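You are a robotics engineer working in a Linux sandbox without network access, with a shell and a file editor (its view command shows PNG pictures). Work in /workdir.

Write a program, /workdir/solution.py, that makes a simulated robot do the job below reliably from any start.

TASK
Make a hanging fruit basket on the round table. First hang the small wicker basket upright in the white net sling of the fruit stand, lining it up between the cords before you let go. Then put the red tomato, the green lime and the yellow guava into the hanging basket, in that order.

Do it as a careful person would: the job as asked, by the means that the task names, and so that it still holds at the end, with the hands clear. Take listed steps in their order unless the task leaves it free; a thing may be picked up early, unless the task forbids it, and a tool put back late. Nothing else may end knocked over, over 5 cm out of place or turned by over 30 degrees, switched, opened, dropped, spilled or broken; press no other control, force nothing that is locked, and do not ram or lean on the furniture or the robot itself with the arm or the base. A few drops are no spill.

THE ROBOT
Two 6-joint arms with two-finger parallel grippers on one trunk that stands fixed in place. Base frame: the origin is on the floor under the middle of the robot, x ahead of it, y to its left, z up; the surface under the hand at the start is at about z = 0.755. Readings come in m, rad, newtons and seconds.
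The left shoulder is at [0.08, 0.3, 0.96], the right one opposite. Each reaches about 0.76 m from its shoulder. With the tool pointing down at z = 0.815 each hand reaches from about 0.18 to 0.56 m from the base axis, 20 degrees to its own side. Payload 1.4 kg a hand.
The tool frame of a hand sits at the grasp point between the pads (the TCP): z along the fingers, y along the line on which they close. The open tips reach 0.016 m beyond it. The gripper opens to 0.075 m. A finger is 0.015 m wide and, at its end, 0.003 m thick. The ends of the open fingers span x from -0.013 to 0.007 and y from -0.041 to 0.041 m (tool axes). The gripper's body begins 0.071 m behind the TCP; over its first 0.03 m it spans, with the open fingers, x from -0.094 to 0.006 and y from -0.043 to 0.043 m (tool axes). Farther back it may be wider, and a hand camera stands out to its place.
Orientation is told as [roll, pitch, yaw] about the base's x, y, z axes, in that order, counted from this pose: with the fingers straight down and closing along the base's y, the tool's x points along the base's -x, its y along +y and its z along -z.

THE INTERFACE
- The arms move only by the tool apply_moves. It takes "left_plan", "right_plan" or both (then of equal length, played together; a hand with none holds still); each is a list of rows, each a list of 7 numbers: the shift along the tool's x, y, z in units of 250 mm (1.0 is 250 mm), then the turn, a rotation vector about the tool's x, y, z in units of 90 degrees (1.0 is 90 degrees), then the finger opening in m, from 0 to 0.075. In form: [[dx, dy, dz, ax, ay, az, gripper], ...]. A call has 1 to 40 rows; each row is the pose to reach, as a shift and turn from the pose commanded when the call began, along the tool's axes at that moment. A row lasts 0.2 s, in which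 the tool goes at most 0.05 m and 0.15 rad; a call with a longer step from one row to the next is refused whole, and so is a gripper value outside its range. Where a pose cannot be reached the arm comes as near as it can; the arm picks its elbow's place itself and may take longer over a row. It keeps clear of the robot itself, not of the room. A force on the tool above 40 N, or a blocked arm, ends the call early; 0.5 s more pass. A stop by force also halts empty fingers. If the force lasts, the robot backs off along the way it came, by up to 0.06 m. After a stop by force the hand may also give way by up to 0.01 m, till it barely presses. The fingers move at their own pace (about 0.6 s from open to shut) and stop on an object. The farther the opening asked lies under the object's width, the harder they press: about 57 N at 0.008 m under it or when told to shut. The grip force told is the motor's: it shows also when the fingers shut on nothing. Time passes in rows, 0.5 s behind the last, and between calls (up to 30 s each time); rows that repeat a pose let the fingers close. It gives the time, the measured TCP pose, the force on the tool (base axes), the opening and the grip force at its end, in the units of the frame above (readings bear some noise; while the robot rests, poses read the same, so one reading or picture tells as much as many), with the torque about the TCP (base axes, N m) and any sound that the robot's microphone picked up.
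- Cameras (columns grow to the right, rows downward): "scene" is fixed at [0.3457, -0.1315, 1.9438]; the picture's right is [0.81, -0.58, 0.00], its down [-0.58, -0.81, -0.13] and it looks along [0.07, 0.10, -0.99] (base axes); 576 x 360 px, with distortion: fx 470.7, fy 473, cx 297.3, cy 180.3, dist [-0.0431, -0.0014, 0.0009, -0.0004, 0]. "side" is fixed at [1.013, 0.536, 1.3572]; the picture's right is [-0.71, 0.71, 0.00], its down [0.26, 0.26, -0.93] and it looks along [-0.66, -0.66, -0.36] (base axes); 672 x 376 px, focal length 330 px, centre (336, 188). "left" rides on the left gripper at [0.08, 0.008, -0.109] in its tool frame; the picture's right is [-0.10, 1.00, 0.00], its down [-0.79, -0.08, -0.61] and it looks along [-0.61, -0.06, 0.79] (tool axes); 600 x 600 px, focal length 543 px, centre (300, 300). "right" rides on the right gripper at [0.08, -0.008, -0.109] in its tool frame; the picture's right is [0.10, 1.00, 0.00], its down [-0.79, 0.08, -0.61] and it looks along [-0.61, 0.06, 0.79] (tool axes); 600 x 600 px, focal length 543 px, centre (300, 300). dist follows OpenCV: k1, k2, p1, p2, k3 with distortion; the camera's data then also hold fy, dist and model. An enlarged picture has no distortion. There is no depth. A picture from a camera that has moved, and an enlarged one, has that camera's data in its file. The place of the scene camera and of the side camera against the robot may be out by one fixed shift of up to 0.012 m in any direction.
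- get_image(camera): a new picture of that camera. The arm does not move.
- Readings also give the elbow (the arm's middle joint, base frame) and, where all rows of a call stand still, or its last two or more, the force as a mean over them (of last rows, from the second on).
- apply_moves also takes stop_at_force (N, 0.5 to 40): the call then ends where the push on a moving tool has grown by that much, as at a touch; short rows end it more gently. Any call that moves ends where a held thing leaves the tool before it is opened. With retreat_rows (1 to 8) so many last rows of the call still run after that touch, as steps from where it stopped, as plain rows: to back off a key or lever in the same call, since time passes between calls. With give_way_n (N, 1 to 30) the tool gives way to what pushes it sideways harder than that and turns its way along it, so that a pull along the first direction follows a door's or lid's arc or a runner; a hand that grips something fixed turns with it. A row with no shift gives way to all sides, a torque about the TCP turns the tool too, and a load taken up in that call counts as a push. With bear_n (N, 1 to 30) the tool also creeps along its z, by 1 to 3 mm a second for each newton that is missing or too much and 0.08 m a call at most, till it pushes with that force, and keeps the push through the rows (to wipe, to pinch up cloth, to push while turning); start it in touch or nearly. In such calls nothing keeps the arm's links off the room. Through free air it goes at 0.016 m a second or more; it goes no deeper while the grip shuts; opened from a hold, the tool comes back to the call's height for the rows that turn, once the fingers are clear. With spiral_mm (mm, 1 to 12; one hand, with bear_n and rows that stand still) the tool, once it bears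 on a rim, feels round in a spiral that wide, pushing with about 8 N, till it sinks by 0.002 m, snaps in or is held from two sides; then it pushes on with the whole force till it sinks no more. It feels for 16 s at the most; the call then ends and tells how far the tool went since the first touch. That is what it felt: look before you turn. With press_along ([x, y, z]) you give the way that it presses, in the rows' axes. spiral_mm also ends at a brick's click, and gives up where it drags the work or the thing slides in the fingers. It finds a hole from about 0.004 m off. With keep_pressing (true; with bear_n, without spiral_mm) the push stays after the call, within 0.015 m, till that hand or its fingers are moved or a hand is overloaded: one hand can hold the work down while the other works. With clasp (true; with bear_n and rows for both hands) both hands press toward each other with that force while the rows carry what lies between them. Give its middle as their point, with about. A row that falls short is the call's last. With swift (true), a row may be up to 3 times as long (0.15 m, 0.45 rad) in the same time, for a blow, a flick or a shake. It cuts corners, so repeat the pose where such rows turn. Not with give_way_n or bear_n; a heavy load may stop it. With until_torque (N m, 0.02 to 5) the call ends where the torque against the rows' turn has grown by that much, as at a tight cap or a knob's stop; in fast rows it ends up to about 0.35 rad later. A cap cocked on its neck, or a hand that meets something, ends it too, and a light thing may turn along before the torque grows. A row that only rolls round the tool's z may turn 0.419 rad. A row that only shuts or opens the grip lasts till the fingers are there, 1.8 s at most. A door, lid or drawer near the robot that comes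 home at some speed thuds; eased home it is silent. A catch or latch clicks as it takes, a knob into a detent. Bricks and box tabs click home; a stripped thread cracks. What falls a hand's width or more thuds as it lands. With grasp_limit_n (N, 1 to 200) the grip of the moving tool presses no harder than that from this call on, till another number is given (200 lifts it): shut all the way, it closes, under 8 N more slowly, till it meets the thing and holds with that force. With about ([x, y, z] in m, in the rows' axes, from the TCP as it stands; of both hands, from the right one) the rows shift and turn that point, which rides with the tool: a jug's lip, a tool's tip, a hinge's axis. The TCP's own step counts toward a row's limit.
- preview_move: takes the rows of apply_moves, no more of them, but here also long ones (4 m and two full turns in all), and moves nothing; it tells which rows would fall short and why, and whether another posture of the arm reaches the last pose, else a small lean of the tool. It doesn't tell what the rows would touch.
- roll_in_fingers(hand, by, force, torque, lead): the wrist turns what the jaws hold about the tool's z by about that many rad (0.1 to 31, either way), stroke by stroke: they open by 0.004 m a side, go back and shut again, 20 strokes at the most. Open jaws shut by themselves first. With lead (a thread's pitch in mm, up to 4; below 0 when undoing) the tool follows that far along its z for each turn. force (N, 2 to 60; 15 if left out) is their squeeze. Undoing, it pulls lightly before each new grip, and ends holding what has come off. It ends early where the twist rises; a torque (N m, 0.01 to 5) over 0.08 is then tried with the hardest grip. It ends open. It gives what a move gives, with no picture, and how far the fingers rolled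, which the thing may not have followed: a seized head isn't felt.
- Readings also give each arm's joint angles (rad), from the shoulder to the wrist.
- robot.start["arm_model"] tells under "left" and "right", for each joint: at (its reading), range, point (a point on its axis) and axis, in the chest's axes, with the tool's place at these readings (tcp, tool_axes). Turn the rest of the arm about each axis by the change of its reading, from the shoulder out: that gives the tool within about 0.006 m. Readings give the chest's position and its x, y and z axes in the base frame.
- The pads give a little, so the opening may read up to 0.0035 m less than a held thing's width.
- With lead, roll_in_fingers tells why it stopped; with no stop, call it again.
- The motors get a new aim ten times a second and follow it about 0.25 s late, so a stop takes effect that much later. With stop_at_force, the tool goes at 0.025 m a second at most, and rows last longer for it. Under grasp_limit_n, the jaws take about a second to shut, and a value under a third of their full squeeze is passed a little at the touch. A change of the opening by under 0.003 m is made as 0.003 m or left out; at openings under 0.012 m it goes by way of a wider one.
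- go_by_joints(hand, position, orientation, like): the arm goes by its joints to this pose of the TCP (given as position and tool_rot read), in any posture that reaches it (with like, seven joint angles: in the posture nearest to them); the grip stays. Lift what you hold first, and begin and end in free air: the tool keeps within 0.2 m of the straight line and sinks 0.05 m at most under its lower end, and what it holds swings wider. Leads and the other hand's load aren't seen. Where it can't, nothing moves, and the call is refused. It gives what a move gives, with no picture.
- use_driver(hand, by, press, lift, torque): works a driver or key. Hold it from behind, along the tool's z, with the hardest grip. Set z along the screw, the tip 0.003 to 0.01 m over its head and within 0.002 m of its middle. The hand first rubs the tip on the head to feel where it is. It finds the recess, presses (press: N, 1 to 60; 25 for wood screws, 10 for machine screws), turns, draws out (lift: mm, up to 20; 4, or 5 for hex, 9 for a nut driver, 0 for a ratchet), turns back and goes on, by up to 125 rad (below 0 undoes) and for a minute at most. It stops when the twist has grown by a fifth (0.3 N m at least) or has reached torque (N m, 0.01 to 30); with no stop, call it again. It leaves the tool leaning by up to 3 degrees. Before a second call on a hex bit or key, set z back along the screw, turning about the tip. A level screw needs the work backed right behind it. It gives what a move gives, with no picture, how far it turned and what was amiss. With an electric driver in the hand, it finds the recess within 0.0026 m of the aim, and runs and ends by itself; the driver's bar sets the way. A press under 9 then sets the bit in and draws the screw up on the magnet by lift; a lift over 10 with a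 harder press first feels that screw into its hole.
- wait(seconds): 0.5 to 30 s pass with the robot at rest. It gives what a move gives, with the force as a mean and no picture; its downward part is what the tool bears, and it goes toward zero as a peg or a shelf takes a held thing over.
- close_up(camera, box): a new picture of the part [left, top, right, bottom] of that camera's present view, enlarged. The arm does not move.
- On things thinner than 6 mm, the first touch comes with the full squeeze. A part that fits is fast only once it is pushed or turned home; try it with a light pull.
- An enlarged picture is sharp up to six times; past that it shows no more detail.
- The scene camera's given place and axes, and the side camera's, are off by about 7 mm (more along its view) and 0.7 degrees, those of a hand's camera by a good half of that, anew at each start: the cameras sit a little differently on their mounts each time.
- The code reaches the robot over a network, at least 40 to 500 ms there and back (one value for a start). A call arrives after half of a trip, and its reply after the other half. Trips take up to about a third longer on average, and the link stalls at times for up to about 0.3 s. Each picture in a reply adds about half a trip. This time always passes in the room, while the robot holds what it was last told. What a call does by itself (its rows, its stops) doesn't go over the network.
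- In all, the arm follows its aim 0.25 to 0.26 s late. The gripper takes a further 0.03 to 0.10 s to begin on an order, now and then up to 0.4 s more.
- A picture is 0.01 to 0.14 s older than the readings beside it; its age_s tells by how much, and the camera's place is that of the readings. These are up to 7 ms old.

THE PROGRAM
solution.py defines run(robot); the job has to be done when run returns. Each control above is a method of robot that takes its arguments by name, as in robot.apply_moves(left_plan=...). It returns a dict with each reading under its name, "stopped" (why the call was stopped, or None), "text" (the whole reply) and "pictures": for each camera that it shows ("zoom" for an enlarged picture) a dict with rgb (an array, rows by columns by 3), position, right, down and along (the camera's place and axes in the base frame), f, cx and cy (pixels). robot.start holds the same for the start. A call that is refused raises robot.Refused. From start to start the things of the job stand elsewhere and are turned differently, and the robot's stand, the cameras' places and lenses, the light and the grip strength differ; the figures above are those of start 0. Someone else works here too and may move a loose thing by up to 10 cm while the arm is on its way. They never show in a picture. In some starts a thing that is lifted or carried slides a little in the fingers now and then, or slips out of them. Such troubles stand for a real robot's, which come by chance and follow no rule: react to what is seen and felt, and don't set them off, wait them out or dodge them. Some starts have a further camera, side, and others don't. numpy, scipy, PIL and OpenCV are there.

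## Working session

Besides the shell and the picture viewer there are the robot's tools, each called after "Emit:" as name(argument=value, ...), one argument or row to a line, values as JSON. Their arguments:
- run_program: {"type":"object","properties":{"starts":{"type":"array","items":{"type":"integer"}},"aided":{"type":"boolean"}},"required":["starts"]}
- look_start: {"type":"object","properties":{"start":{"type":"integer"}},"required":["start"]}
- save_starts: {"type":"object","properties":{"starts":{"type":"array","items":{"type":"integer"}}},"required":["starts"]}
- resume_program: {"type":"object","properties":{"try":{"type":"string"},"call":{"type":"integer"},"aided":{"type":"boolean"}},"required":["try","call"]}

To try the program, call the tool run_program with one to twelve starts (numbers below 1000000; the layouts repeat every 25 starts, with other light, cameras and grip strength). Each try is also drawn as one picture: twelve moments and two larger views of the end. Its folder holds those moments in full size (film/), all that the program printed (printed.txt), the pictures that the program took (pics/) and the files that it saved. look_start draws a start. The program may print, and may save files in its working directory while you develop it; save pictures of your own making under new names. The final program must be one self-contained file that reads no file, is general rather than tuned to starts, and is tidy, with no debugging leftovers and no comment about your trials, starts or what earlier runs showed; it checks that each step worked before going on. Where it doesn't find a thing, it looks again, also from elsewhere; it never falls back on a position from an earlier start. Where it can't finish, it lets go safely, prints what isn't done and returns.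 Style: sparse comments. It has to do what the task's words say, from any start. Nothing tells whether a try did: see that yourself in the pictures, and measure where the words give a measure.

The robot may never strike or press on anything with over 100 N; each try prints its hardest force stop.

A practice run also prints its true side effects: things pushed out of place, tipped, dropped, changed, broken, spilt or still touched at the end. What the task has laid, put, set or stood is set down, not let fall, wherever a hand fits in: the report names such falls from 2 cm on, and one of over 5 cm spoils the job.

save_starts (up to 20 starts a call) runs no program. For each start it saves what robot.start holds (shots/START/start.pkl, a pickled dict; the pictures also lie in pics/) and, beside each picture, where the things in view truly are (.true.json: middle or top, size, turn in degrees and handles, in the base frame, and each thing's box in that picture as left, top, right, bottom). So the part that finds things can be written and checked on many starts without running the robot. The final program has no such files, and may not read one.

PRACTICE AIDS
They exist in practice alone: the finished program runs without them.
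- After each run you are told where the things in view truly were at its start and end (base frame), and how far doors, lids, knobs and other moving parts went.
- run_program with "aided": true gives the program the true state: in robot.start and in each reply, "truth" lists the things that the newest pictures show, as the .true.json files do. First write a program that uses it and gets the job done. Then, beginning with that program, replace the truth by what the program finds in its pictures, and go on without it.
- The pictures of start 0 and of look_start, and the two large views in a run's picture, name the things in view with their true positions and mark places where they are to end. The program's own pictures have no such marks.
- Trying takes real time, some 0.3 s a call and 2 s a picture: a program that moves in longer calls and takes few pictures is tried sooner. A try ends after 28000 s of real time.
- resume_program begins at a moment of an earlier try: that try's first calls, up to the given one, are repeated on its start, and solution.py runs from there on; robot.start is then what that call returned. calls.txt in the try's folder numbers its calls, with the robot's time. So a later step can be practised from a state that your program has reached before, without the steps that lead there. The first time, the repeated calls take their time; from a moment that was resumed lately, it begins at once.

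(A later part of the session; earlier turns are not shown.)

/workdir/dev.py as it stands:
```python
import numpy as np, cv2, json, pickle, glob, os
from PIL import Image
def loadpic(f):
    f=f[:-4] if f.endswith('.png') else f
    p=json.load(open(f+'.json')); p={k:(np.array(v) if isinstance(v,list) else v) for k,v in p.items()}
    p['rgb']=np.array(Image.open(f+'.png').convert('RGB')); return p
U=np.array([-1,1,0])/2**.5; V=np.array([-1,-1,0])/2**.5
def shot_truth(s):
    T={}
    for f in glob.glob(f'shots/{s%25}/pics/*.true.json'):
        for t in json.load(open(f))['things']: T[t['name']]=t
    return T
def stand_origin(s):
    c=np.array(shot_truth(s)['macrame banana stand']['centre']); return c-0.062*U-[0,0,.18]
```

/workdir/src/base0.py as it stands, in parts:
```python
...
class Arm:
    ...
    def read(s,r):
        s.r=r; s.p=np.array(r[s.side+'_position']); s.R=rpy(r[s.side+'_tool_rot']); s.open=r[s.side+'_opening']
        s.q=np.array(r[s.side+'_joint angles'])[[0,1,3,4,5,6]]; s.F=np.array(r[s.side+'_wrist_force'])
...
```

View /tmp/m.png

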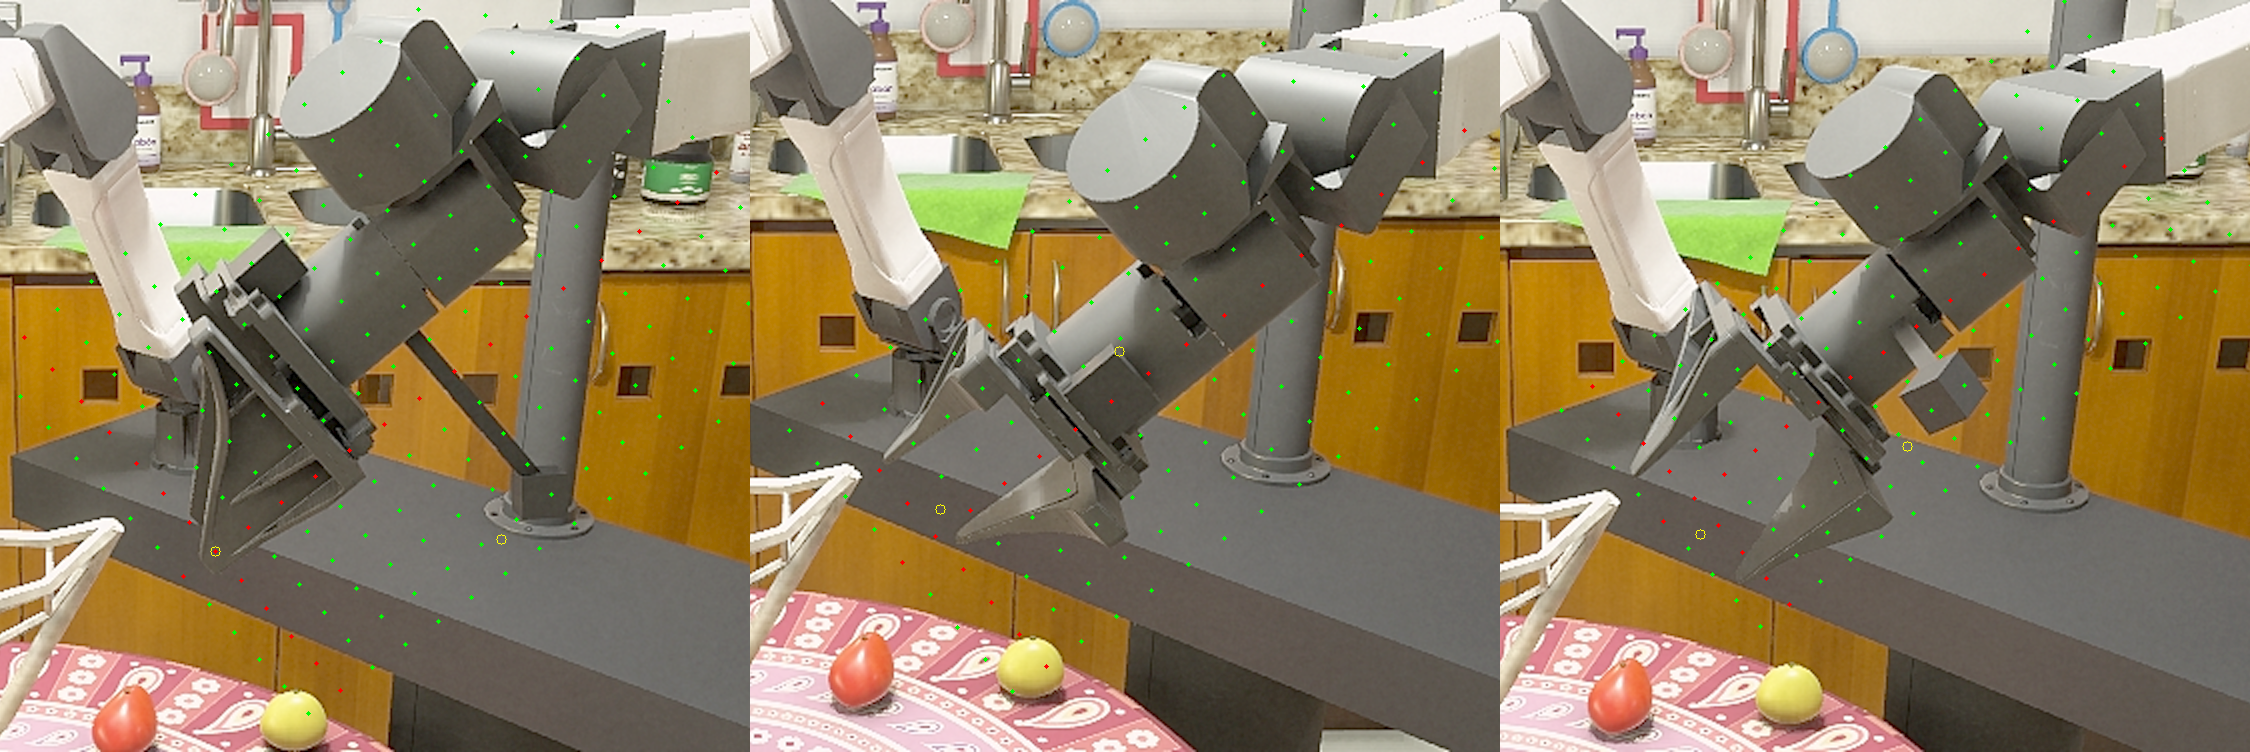

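```bash
cd /workdir
cat > /tmp/t.py <<'E'
exec(open('dev.py').read())
T={'left':[],'right':[]}
for s in range(40):
    st=pickle.load(open(f'shots/{s}/start.pkl','rb'))
    for side in T:
        im=st['pictures'][side]['rgb'].astype(float); T[side].append(im.max(2))
ims=[]
for side in T:
    A=np.array(T[side]); ims.append(np.clip((A<70).mean(0)*255,0,255).astype(np.uint8))
Image.fromarray(np.hstack(ims)).save('/tmp/m.png')
for n in ('plum tomato','lime','guava','bread basket'): print(n,{tuple(shot_truth(s)[n]['size']) for s in range(25)})
def ray(s,cam,uv):
    p=pickle.load(open(f'shots/{s}/start.pkl','rb'))['pictures'][cam]
    d=p['along']+p['right']*(uv[0]-p['cx'])/p['f']+p['down']*(uv[1]-p['cy'])/p['f']; return p['position'],d/np.linalg.norm(d)
def tri(obs,rel=True):
    A=0;b=0
    for s,cam,uv in obs:
        c,d=ray(s,cam,uv); c=c-(stand_origin(s)*[1,1,0] if rel else 0); P=np.eye(3)-np.outer(d,d); A=A+P; b=b+P@c
    return np.linalg.solve(A,b).round(3)
print('pot rel',tri([(7,'scene',(415,118)),(4,'scene',(424,96)),(12,'scene',(298,64)),(2,'scene',(425,108)),(14,'scene',(298,50))]))
print('pull rel',tri([(0,'scene',(313,128)),(6,'scene',(335,32)),(10,'scene',(327,45)),(5,'scene',(228,87)),(16,'scene',(353,50))]))
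print('plate corner L front',tri([(0,'scene',(55,102)),(2,'scene',(143,119)),(6,'scene',(168,117)),(9,'scene',(165,259))],False))
for s,pts in ((0,[(196,180),(495,170),(345,25),(345,320)]),(15,[(100,210),(385,200),(245,42),(245,317)])):
    for uv in pts:
        c,d=ray(s,'scene',uv); print((c+d*(.755-c[2])/d[2]-stand_origin(s)).round(3),end='')
    print()
E
python3 /tmp/t.py
```

```text
plum tomato {(0.072, 0.048, 0.046)}
lime {(0.048, 0.045, 0.044)}
guava {(0.052, 0.046, 0.045)}
bread basket {(0.176, 0.167, 0.067)}
pot rel [-0.065  0.08   1.448]
pull rel [-0.179  0.085  1.623]
plate corner L front [0.168 0.308 1.071]
[-0.361  0.307 -0.004][ 0.275 -0.115 -0.004][ 0.194  0.422 -0.004][-0.257 -0.192 -0.004]
[ 0.213  0.399 -0.004][-0.39  -0.055 -0.004][ 0.2   -0.225 -0.004][-0.263  0.397 -0.004]
```

View /tmp/m.png

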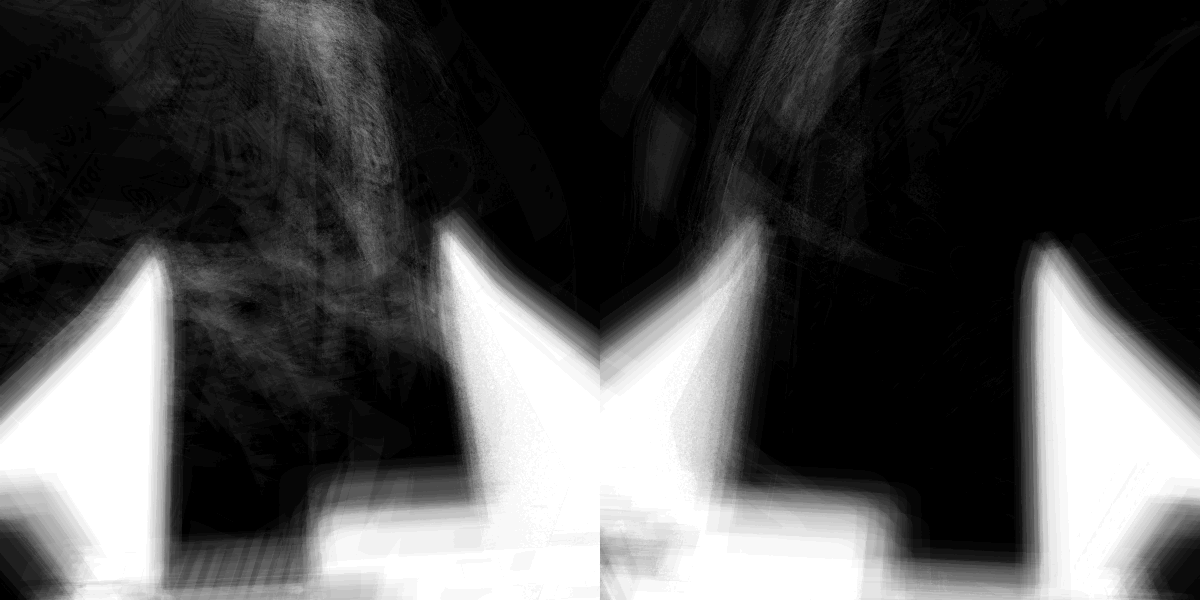

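```bash
cd /workdir
cat > src/p1_geom.py <<'E'
"""Hangs the wicker basket in the stand's sling, then puts the tomato, lime and guava into it."""
import itertools

import cv2
import numpy as np
from scipy.spatial import cKDTree
from scipy.spatial.transform import Rotation

UP = np.array([0.0, 0.0, 1.0])
DOWNWARD = np.diag([-1.0, 1.0, -1.0])
TABLE_Z = 0.755
SIDES = {"left": 1, "right": -1}
OPEN = 0.075
rad = np.radians
norm = np.linalg.norm
inv = np.linalg.inv


# ---------------------------------------------------------------- poses (4 x 4, or stacks of them)

def unit(v):
    return v / np.maximum(norm(v, axis=-1, keepdims=True), 1e-12)


def turn(vector):
    return Rotation.from_rotvec(vector).as_matrix()


def turn_of(R):
    return Rotation.from_matrix(R).as_rotvec()


def frame(R=np.eye(3), p=np.zeros(3)):
    R, p = np.asarray(R, float), np.asarray(p, float)
    T = np.zeros(np.broadcast_shapes(R.shape[:-2], p.shape[:-1]) + (4, 4))
    T[..., :3, :3], T[..., :3, 3], T[..., 3, 3] = R, p, 1
    return T


def apply(T, points):
    points = np.asarray(points, float)
    if points.ndim == 1:
        return T[..., :3, :3] @ points + T[..., :3, 3]
    return points @ np.swapaxes(T[..., :3, :3], -1, -2) + T[..., None, :3, 3]


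def shifted(T, by):
    return frame(T[..., :3, :3], T[..., :3, 3] + by)


def nudged(T, twist, pivot):
    """T turned about the pivot and shifted; twist is (shift, rotation vector)."""
    R = turn(twist[3:])
    return frame(R, pivot - R @ pivot + twist[:3]) @ T


def upright(p, yaw):
    return frame(turn(np.multiply.outer(yaw, UP)), p)


def yaw_of(T):
    return np.arctan2(T[1, 0], T[0, 0])


def tilt_of(T):
    return np.arccos(np.clip(T[2, 2], -1, 1))


def aim(heading, pitch, roll=0.0):
    """Tool axes: leaning forward by pitch from straight down, toward the heading."""
    angles = np.stack(np.broadcast_arrays(heading, -np.asarray(pitch), -np.asarray(roll)), -1)
    return Rotation.from_euler("ZYZ", angles).as_matrix() @ DOWNWARD


def line(A, B, step, step_turn):
    """Poses from A (left out) to B in equal steps."""
    d, w = B[:3, 3] - A[:3, 3], turn_of(B[:3, :3] @ A[:3, :3].T)
    n = int(np.ceil(max(norm(d) / step, norm(w) / step_turn, 1)))
    k = np.arange(1, n + 1)[:, None] / n
    return frame(turn(k * w) @ A[:3, :3], A[:3, 3] + k * d)


def grid(*axes):
    return [a.ravel() for a in np.meshgrid(*axes, indexing="ij")]


# ---------------------------------------------------------------- shapes of the things

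def ring(rx, ry, z, n):
    t = np.arange(n) * 2 * np.pi / n
    return (np.c_[rx * np.cos(t), ry * np.sin(t), np.full(n, z)],
            unit(np.c_[-rx * np.sin(t), ry * np.cos(t), np.zeros(n)]))


def sling_cord(half_width, sag):
    t = np.linspace(0, 1, 7)
    belly = 4 * t * (1 - t)
    return np.c_[-0.032 + 0.234 * t, half_width * belly, 0.350 - 0.108 * t - sag * belly]


def stand_bars():
    """Points, directions and radii of the stand's cords and poles; x runs from post to tip."""
    net = np.array([sling_cord(w, s) for w, s in
                    ((-0.055, 0.074), (-0.0275, 0.119), (0, 0.134), (0.0275, 0.119), (0.055, 0.074))])
    parts = [(net[0], 0.0049, 0.012), (net[4], 0.0049, 0.012)]
    parts += [(cord[1:-1], 0.0026, 0.02) for cord in net[1:4]]
    parts += [(half[:, k], 0.0026, 0.02) for half in (net[:2], net[3:]) for k in range(1, 6)]
    parts += [([[-0.054, 0, 0.03], [-0.042, 0, 0.143], [-0.035, 0, 0.253], [-0.032, 0, 0.36]], 0.008, 0.018),
              ([[-0.037, 0, 0.1], [0.021, 0, 0.079], [0.134, 0, 0.115], net[0, 6]], 0.007, 0.018)]
    rows = []
    for points, radius, step in parts:
        for a, b in itertools.pairwise(np.array(points, float)):
            n = max(1, round(norm(b - a) / step))
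            rows += [[*(a + (b - a) * (k + 0.5) / n), *unit(b - a), radius] for k in range(n)]
    rows = np.array(rows)
    return rows[:, :3], rows[:, 3:6], rows[:, 6]


STAND_BARS = stand_bars()
STAND_Z = TABLE_Z + 0.004
BASE_RADIUS, BASE_HEIGHT = 0.085, 0.016
SEAT = np.array([0.112, 0.0, 0.229])

RIM_X, RIM_Y, RIM_Z, RIM_TUBE = 0.0837, 0.0795, 0.063, 0.0041
RIM_R, FOOT_R, FLOOR_R, FLOOR_Z = (RIM_X + RIM_Y) / 2, 0.061, 0.058, 0.004
WALL_LEAN = rad(19)

# Length and width.
FRUIT = {"tomato": (0.072, 0.047), "lime": (0.048, 0.0445), "guava": (0.052, 0.0455)}


def stand_outline(eye):
    points, directions = ring(BASE_RADIUS, BASE_RADIUS, BASE_HEIGHT, 28)
    return [np.concatenate(pair) for pair in zip(STAND_BARS, (points, directions, np.zeros(28)))]


def basket_outline(eye):
    """The rim, and what shows of floor, foot and wall to an eye given in the basket's frame."""
    def through_opening(points):
        at = points + (eye - points) * ((RIM_Z - points[:, 2]) / (eye[2] - points[:, 2]))[:, None]
        return np.hypot(at[:, 0], at[:, 1]) / RIM_R if eye[2] > RIM_Z else np.full(len(points), 9.0)

    def facing(points):
        outward = np.cos(WALL_LEAN) * unit(points * [1, 1, 0]) - np.sin(WALL_LEAN) * UP
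        return (outward * unit(eye - points)).sum(1)

    rim, floor, foot = ring(RIM_X, RIM_Y, RIM_Z, 56), ring(FLOOR_R, FLOOR_R, FLOOR_Z, 36), ring(FOOT_R, FOOT_R, 0, 36)
    shown = [(rim, (facing(rim[0]) > 0) | (eye[2] > RIM_Z), RIM_TUBE),
             (floor, through_opening(floor[0]) < 0.9, 0.0),
             (foot, (facing(foot[0]) > 0.1) & (through_opening(foot[0]) > 1.1), 0.0)]
    low, high = ring(FOOT_R, FOOT_R, 0, 180)[0], ring(RIM_X, RIM_Y, RIM_Z, 180)[0]
    front = facing(low) > 0
    for k in np.flatnonzero(front != np.roll(front, 1)):
        points = low[k] + np.outer(np.linspace(0.1, 0.8, 6), high[k] - low[k])
        shown.append(((points, np.tile(unit(high[k] - low[k]), (6, 1))), through_opening(points) > 1.1, 0.0))
    return [np.concatenate(part) for part in
            zip(*[(p[keep], d[keep], np.full(keep.sum(), r)) for (p, d), keep, r in shown])]


def finger(opening, sign, levels):
    """Corners of slices through one finger, in the tool frame."""
    inner = opening / 2
    return np.array([[x, sign * y, 0.016 - 0.074 * t]
                     for t in levels for x in (0.005, -0.008 - 0.077 * t)
                     for y in (inner, inner + 0.003 + 0.027 * t)])
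E
cat > src/p2_vision.py <<'E'


# ---------------------------------------------------------------- pictures

class View:
    """One picture without distortion, with its camera's pose (axes: right, down, along)."""

    def __init__(self, picture):
        rgb = np.ascontiguousarray(picture["rgb"])
        self.f, self.centre = picture["f"], np.array([picture["cx"], picture["cy"]]) - 0.5
        if picture.get("dist") is not None:
            lens = np.array([[self.f, 0, self.centre[0]], [0, picture.get("fy", self.f), self.centre[1]], [0, 0, 1]])
            ideal = lens.copy()
            ideal[1, 1] = self.f
            rgb = cv2.undistort(rgb, lens, np.array(picture["dist"], float), None, ideal)
        self.rgb = cv2.GaussianBlur(rgb.astype(np.float32), (0, 0), 0.7)
        axes = np.array([picture["right"], picture["down"], picture["along"]], float).T
        self.pose = frame(turn(turn_of(axes)), picture["position"])
        self.free = np.ones(rgb.shape[:2], np.uint8)
        self.size = np.array(rgb.shape[1::-1])
        self._edges = {}

    @property
    def eye(self):
        return self.pose[:3, 3]

    def project(self, points):
        local = (np.asarray(points) - self.eye) @ self.pose[:3, :3]
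        depth = np.maximum(local[..., 2], 0.01)
        return self.centre + self.f * local[..., :2] / depth[..., None], depth

    def ray(self, pixel):
        flat = (np.asarray(pixel, float) - self.centre) / self.f
        return unit(np.concatenate([flat, np.ones_like(flat[..., :1])], -1) @ self.pose[:3, :3].T)

    def on_level(self, pixel, z):
        ray = self.ray(pixel)
        return self.eye + ray * ((z - self.eye[2]) / np.minimum(ray[..., 2], -1e-3))[..., None]

    def sample(self, image, pixels):
        flat = np.clip(pixels, -9, 9999).astype(np.float32).reshape(len(pixels), -1, 2)
        values = cv2.remap(image, flat[..., 0], flat[..., 1], cv2.INTER_LINEAR)
        return values.reshape(pixels.shape[:-1] + image.shape[2:])

    def shows(self, pixels):
        return (self.sample(self.free, pixels) > 0) & (pixels > 3).all(-1) & (pixels < self.size - 4).all(-1)

    def cover(self, points, grow):
        """Marks the part of the picture that a convex thing hides."""
        hull = cv2.convexHull(np.clip(self.project(points)[0], -4000, 4000).astype(np.int32))
        cv2.fillConvexPoly(self.free, hull, 0)
        cv2.polylines(self.free, [hull], True, 0, 2 * grow)
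        self._edges = {}

    def cover_gripper(self, tool, opening):
        for sign in (1, -1):
            self.cover(apply(tool, finger(opening, sign, (0, 1))), 12)
        self.cover(apply(tool, list(itertools.product((-0.094, 0.006), (-0.07, 0.07), (-0.056, -0.09)))), 12)

    def edges(self, blur):
        """For eight directions, how clearly an edge faces that way."""
        if not self._edges:
            gx, gy = (cv2.Sobel(self.rgb, -1, *order, scale=1 / 8) for order in ((1, 0), (0, 1)))
            x, y = np.meshgrid(np.arange(-5, 6), np.arange(-5, 6))
            maps = []
            for c, s in zip(np.cos(np.arange(8) * np.pi / 8), np.sin(np.arange(8) * np.pi / 8)):
                streak = np.exp(-(x * c + y * s) ** 2 / 0.7 - (y * c - x * s) ** 2 / 18)
                maps.append(norm(cv2.filter2D(gx * c + gy * s, -1, streak / streak.sum()), axis=2))
            maps = np.array(maps, np.float32)
            top = maps.max(0) + 1e-3
            maps = (maps / top) ** 6 * top / (top + 6)
            self._edges[0] = (maps - maps.mean(0)) * self.free
        if blur not in self._edges:
            maps = np.array([cv2.GaussianBlur(m, (0, 0), blur) for m in self._edges[0]])
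            maps[:, [0, -1]] = maps[:, :, [0, -1]] = 0
            self._edges[blur] = maps
        return self._edges[blur]


# ---------------------------------------------------------------- fitting an outline to pictures

class Outline:
    """A thing's outline as one view should show it, and how it moves with the thing's twist."""

    def __init__(self, view, shape, pose, pivot):
        points, directions, radii = shape(apply(inv(pose), view.eye))
        points, directions = apply(pose, points), directions @ pose[:3, :3].T
        self.view = view
        self.pixels, depth = view.project(points)
        self.along = unit(view.project(points + 1e-4 * directions)[0] - self.pixels)
        self.across = self.along[:, ::-1] * [-1, 1]
        self.half = radii * view.f / depth
        moves = [np.broadcast_to(e, points.shape) for e in np.eye(3)] + [np.cross(e, points - pivot) for e in np.eye(3)]
        self.motion = np.stack([(view.project(points + 1e-5 * m)[0] - self.pixels) / 1e-5 for m in moves], -1)
        self.slope = np.einsum("ni,nij->nj", self.across, self.motion)
        self.shown = view.shows(self.pixels)

    def support(self, twists, blur):
        maps = self.view.edges(blur)
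        width, height = self.view.size
        facing = np.round(np.arctan2(self.across[:, 1], self.across[:, 0]) * 8 / np.pi).astype(np.int32) % 8
        total = np.zeros(len(twists))
        for start in range(0, len(twists), 4000):
            chunk = twists[start:start + 4000].astype(np.float32)
            x, y = (chunk @ self.motion[:, k].T.astype(np.float32) for k in (0, 1))
            for sign in (1, -1):
                at = (self.pixels + sign * self.half[:, None] * self.across + 0.5).astype(np.float32)
                column = np.clip(x + at[:, 0], 0, width - 1).astype(np.int32)
                row = np.clip(y + at[:, 1], 0, height - 1).astype(np.int32)
                total[start:start + 4000] += maps.take((facing * height + row) * width + column).sum(1) / 2
        return total

    def match(self, window):
        """Offset of the best edge, or pair of edges for a cord, from each point; and its strength."""
        span = int(window + min(self.half.max(), 40) + 3)
        offsets = np.arange(-2 * span, 2 * span + 1) / 2
        strip = self.pixels[:, None] + self.across[:, None] * offsets[:, None]
        colours = np.mean([self.view.sample(self.view.rgb, strip + k * self.along[:, None])
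                           for k in (-3, -1.5, 0, 1.5, 3)], 0)
        rise = norm(np.gradient(colours, axis=1), axis=2) * 2
        near = cv2.dilate(rise, np.ones((1, 7), np.uint8))
        edge = (rise / (near + 1e-3)) ** 4 * rise / (rise + 6) * self.view.shows(strip)
        edge = cv2.GaussianBlur(edge, (7, 1), 1.2) * 1.2
        middle = np.flatnonzero(np.abs(offsets) <= window)
        gap = np.round(2 * np.minimum(self.half, 40)).astype(int)[:, None]
        first, second = (np.take_along_axis(edge, middle + sign * gap, 1) for sign in (-1, 1))
        score = 0.7 * np.sqrt(first * second) + 0.15 * (first + second)
        weight = (score * np.exp(-(offsets[middle] / window) ** 2)) ** 6 + 1e-12
        weight *= np.abs(np.arange(len(middle)) - weight.argmax(1)[:, None]) <= 3
        weight /= weight.sum(1, keepdims=True)
        return weight @ offsets[middle], (weight * score).sum(1) * self.shown


def doubt(pivot, shift, twist, about=None):
    """Covariance of a twist about the pivot, for errors in place and in turn about another point."""
    lever = np.zeros(3) if about is None else pivot - about
    mix = np.eye(6)
    mix[:3, 3:] = np.cross(np.eye(3), lever).T
    return mix @ np.diag(np.r_[np.ones(3) * shift, np.ones(3) * twist] ** 2) @ mix.T


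def polish(views, shape, guess, pivot, spread, twist):
    stiff = inv(spread)
    for window in (7, 6, 5, 4, 3, 3, 3):
        pose = nudged(guess, twist, pivot)
        outlines = [Outline(view, shape, pose, pivot + twist[:3]) for view in views]
        offset, strength = map(np.concatenate, zip(*[o.match(window) for o in outlines]))
        slope = np.concatenate([o.slope for o in outlines])
        step = np.zeros(6)
        for _ in range(4):
            weight = 0.5 * strength ** 2 / (1 + ((offset - slope @ step) / (window / 3)) ** 2) ** 2
            step = np.linalg.solve(stiff + (slope.T * weight) @ slope, (slope.T * weight) @ offset - stiff @ twist)
        twist = twist + step
    hit = strength * np.exp(-((offset - slope @ step) / 1.5) ** 2)
    shown = sum(o.shown.sum() for o in outlines)
    return twist, hit.sum() - 0.15 * shown - 0.5 * twist @ stiff @ twist, hit.sum() / max(shown, 30)


def fit(views, shape, guess, pivot, spread, samples=20000):
    """The pose near the guess whose outline lies best on the pictures' edges, and how well (0 to 1)."""
    random = np.random.default_rng(0)
    outlines = [Outline(view, shape, guess, pivot) for view in views]
    slope = np.concatenate([o.slope[o.shown] for o in outlines])
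    if len(slope) < 20:
        return guess, 0.0
    stiff, pixel = inv(spread), slope.T @ slope / len(slope)
    twists = random.standard_normal((samples, 6)) @ np.linalg.cholesky(spread).T * 1.2
    for blur, keep in ((4, 200), (3, 150), (2, 100), (1.5, 0)):
        score = sum(o.support(twists, blur) for o in outlines)
        score -= 0.15 * np.einsum("ni,ij,nj->n", twists, stiff, twists)
        twists = twists[np.argsort(-score)]
        if keep:
            jitter = np.linalg.cholesky(inv(4 * stiff + pixel * 3 / blur ** 2))
            twists = np.repeat(twists[:keep], 25, 0) + random.standard_normal((25 * keep, 6)) @ jitter.T
    results = []
    for _ in range(4):
        if len(twists):
            results.append(polish(views, shape, guess, pivot, spread, twists[0]))
            apart = twists - twists[0]
            twists = twists[np.einsum("ni,ij,nj->n", apart, pixel, apart) > 9]
    twist, _, quality = max(results, key=lambda result: result[1])
    return nudged(guess, twist, pivot), quality
E
cat > dev.py <<'E'
import numpy as np, cv2, json, pickle, glob, os, time, sys
from PIL import Image
for _f in sorted(glob.glob('src/p[0-9]*.py')): exec(compile(open(_f).read(),_f,'exec'))
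np.set_printoptions(suppress=True,linewidth=200,precision=4)
def loadpic(f):
    f=f[:-4] if f.endswith('.png') else f
    p=json.load(open(f+'.json')); p={k:(np.array(v) if isinstance(v,list) else v) for k,v in p.items()}
    p['rgb']=np.array(Image.open(f+'.png').convert('RGB')); return p
U=np.array([-1,1,0])/2**.5; V=np.array([-1,-1,0])/2**.5
def shot_truth(s):
    T={}
    for f in glob.glob(f'shots/{s%25}/pics/*.true.json'):
        for t in json.load(open(f))['things']: T[t['name']]=t
    return T
def stand_origin(s):
    c=np.array(shot_truth(s)['macrame banana stand']['centre']); return c-0.062*U-[0,0,.18]
def true_stand(s): return upright(stand_origin(s),rad(135))
def mount(side):
    s=SIDES[side]; M=np.array([[-.1*s,.995,0],[-.786,-.079*s,-.613],[-.61,-.061*s,.79]]).T
    return frame(turn(turn_of(M)),[.08,.008*s,-.109])
def overlay(v,items,sc=1):
    im=np.clip(v.rgb,0,255).astype(np.uint8); im[v.free==0]//=2
    im=cv2.resize(im,None,fx=sc,fy=sc,interpolation=cv2.INTER_CUBIC)
    for shape,pose,col in items:
        o=Outline(v,shape,pose,pose[:3,3])
        for s in (1,-1):
            uv=o.pixels+s*o.half[:,None]*o.across
            for a,b in zip((uv-2*o.along+.5)*sc-.5,(uv+2*o.along+.5)*sc-.5): cv2.line(im,tuple(np.clip(np.round(a),-999,9999).astype(int).tolist()),tuple(np.clip(np.round(b),-999,9999).astype(int).tolist()),col,1)
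    return im
def sheet(ims,cols,sc=1,labels=None,out='/tmp/m.png'):
    ims=[cv2.resize(i,None,fx=sc,fy=sc,interpolation=cv2.INTER_AREA) for i in ims]
    h=max(i.shape[0] for i in ims); w=max(i.shape[1] for i in ims); W=np.zeros((h*((len(ims)+cols-1)//cols),w*cols,3),np.uint8)
    for k,i in enumerate(ims):
        i=i.copy()
        if labels: cv2.putText(i,str(labels[k]),(2,12),0,.42,(0,0,0),3); cv2.putText(i,str(labels[k]),(2,12),0,.42,(0,255,255),1)
        W[h*(k//cols):h*(k//cols)+i.shape[0],w*(k%cols):w*(k%cols)+i.shape[1]]=i
    Image.fromarray(W).save(out)
E
cat > /tmp/t.py <<'E'
exec(open('dev.py').read())
ims=[]
for f,s in [(f'runs/004_start{s}/pics/00{k}_zoom',s) for s in (0,4,8,15) for k in (1,2)]+[(f[:-4],0) for f in sorted(glob.glob('runs/005_start0/pics/0*.png')) if '000_' not in f]:
    v=View(loadpic(f)); S=true_stand(s); piv=apply(S,SEAT); t=time.time()
    if 'zoom' in f: C=doubt(piv,.008,.01,v.eye)
    else:
        side=f.split('_')[-1]; tool=v.pose@inv(mount(side)); v.cover_gripper(tool,.075); C=doubt(piv,.005,.045,tool[:3,3])
    P,q=fit([v],stand_outline,S,piv,C); E=S@inv(P)
    ref=v.eye if 'zoom' in f else tool[:3,3]
    print(f[-14:],round(q,2),'dp',((apply(E,ref)-ref)*1e3).round(1),'dR',np.degrees(turn_of(E[:3,:3])).round(1),'' if 'zoom' in f else np.degrees(tool[:3,:3].T@turn_of(E[:3,:3])).round(1),round(time.time()-t,2))
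    ims.append(overlay(v,[(stand_outline,P,(0,0,255))]))
sheet([ims[i] for i in (2,7,8,11,12,14)],3)
E
python3 /tmp/t.py
```

```text
/pics/001_zoom 0.29 dp [ 3.3 -3.7 -0.9] dR [-0.3 -0.3 -0.2]  0.45
/pics/002_zoom 0.35 dp [ 2.1 -0.3 -8.1] dR [ 0.4 -0.4  0. ]  0.43
/pics/001_zoom 0.3 dp [1.3 1.9 1.6] dR [-0.  -0.1  0.1]  0.46
/pics/002_zoom 0.35 dp [-0.6  4.7 -3.5] dR [ 0.5  0.1 -0.1]  0.45
/pics/001_zoom 0.34 dp [-3.9  1.1 -3.4] dR [ 0.   0.5 -0.3]  0.36
/pics/002_zoom 0.33 dp [-0.1  1.  -5.4] dR [-0.  -0.4  0. ]  0.43
/pics/001_zoom 0.32 dp [ 1.8  5.9 -2.7] dR [ 0.5 -0.1  0.1]  0.37
/pics/002_zoom 0.3 dp [ 0.   5.1 -7.9] dR [ 0.4 -0.3 -0.4]  0.43
pics/002_right 0.33 dp [-2.2 -0.2 -2.6] dR [-1.   2.3  1. ] [-1.   2.4 -0.5] 0.57
pics/004_right 0.34 dp [-1.6 -1.6 -4.9] dR [-1.2  2.5  1. ] [-0.3  2.8 -0.9] 0.53
pics/007_right 0.37 dp [-0.8  1.  -2.5] dR [0.1 1.8 1.5] [-2.   1.2  0.1] 0.52
pics/009_right 0.38 dp [ 0.3 -3.2 -6.9] dR [-2.1  2.6  0.9] [ 0.6  2.9 -1.8] 0.52
/pics/013_left 0.34 dp [4.8 2.5 3.9] dR [2.3 0.8 1.4] [-1.7  2.1 -0.5] 0.54
/pics/015_left 0.34 dp [ 1.7  5.6 -1.8] dR [ 1.3 -1.3  0.9] [-1.9 -0.6  0.4] 0.52
/pics/017_left 0.37 dp [3.1 2.4 1.9] dR [1.8 0.  1.2] [-1.7  1.3  0.2] 0.54
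```

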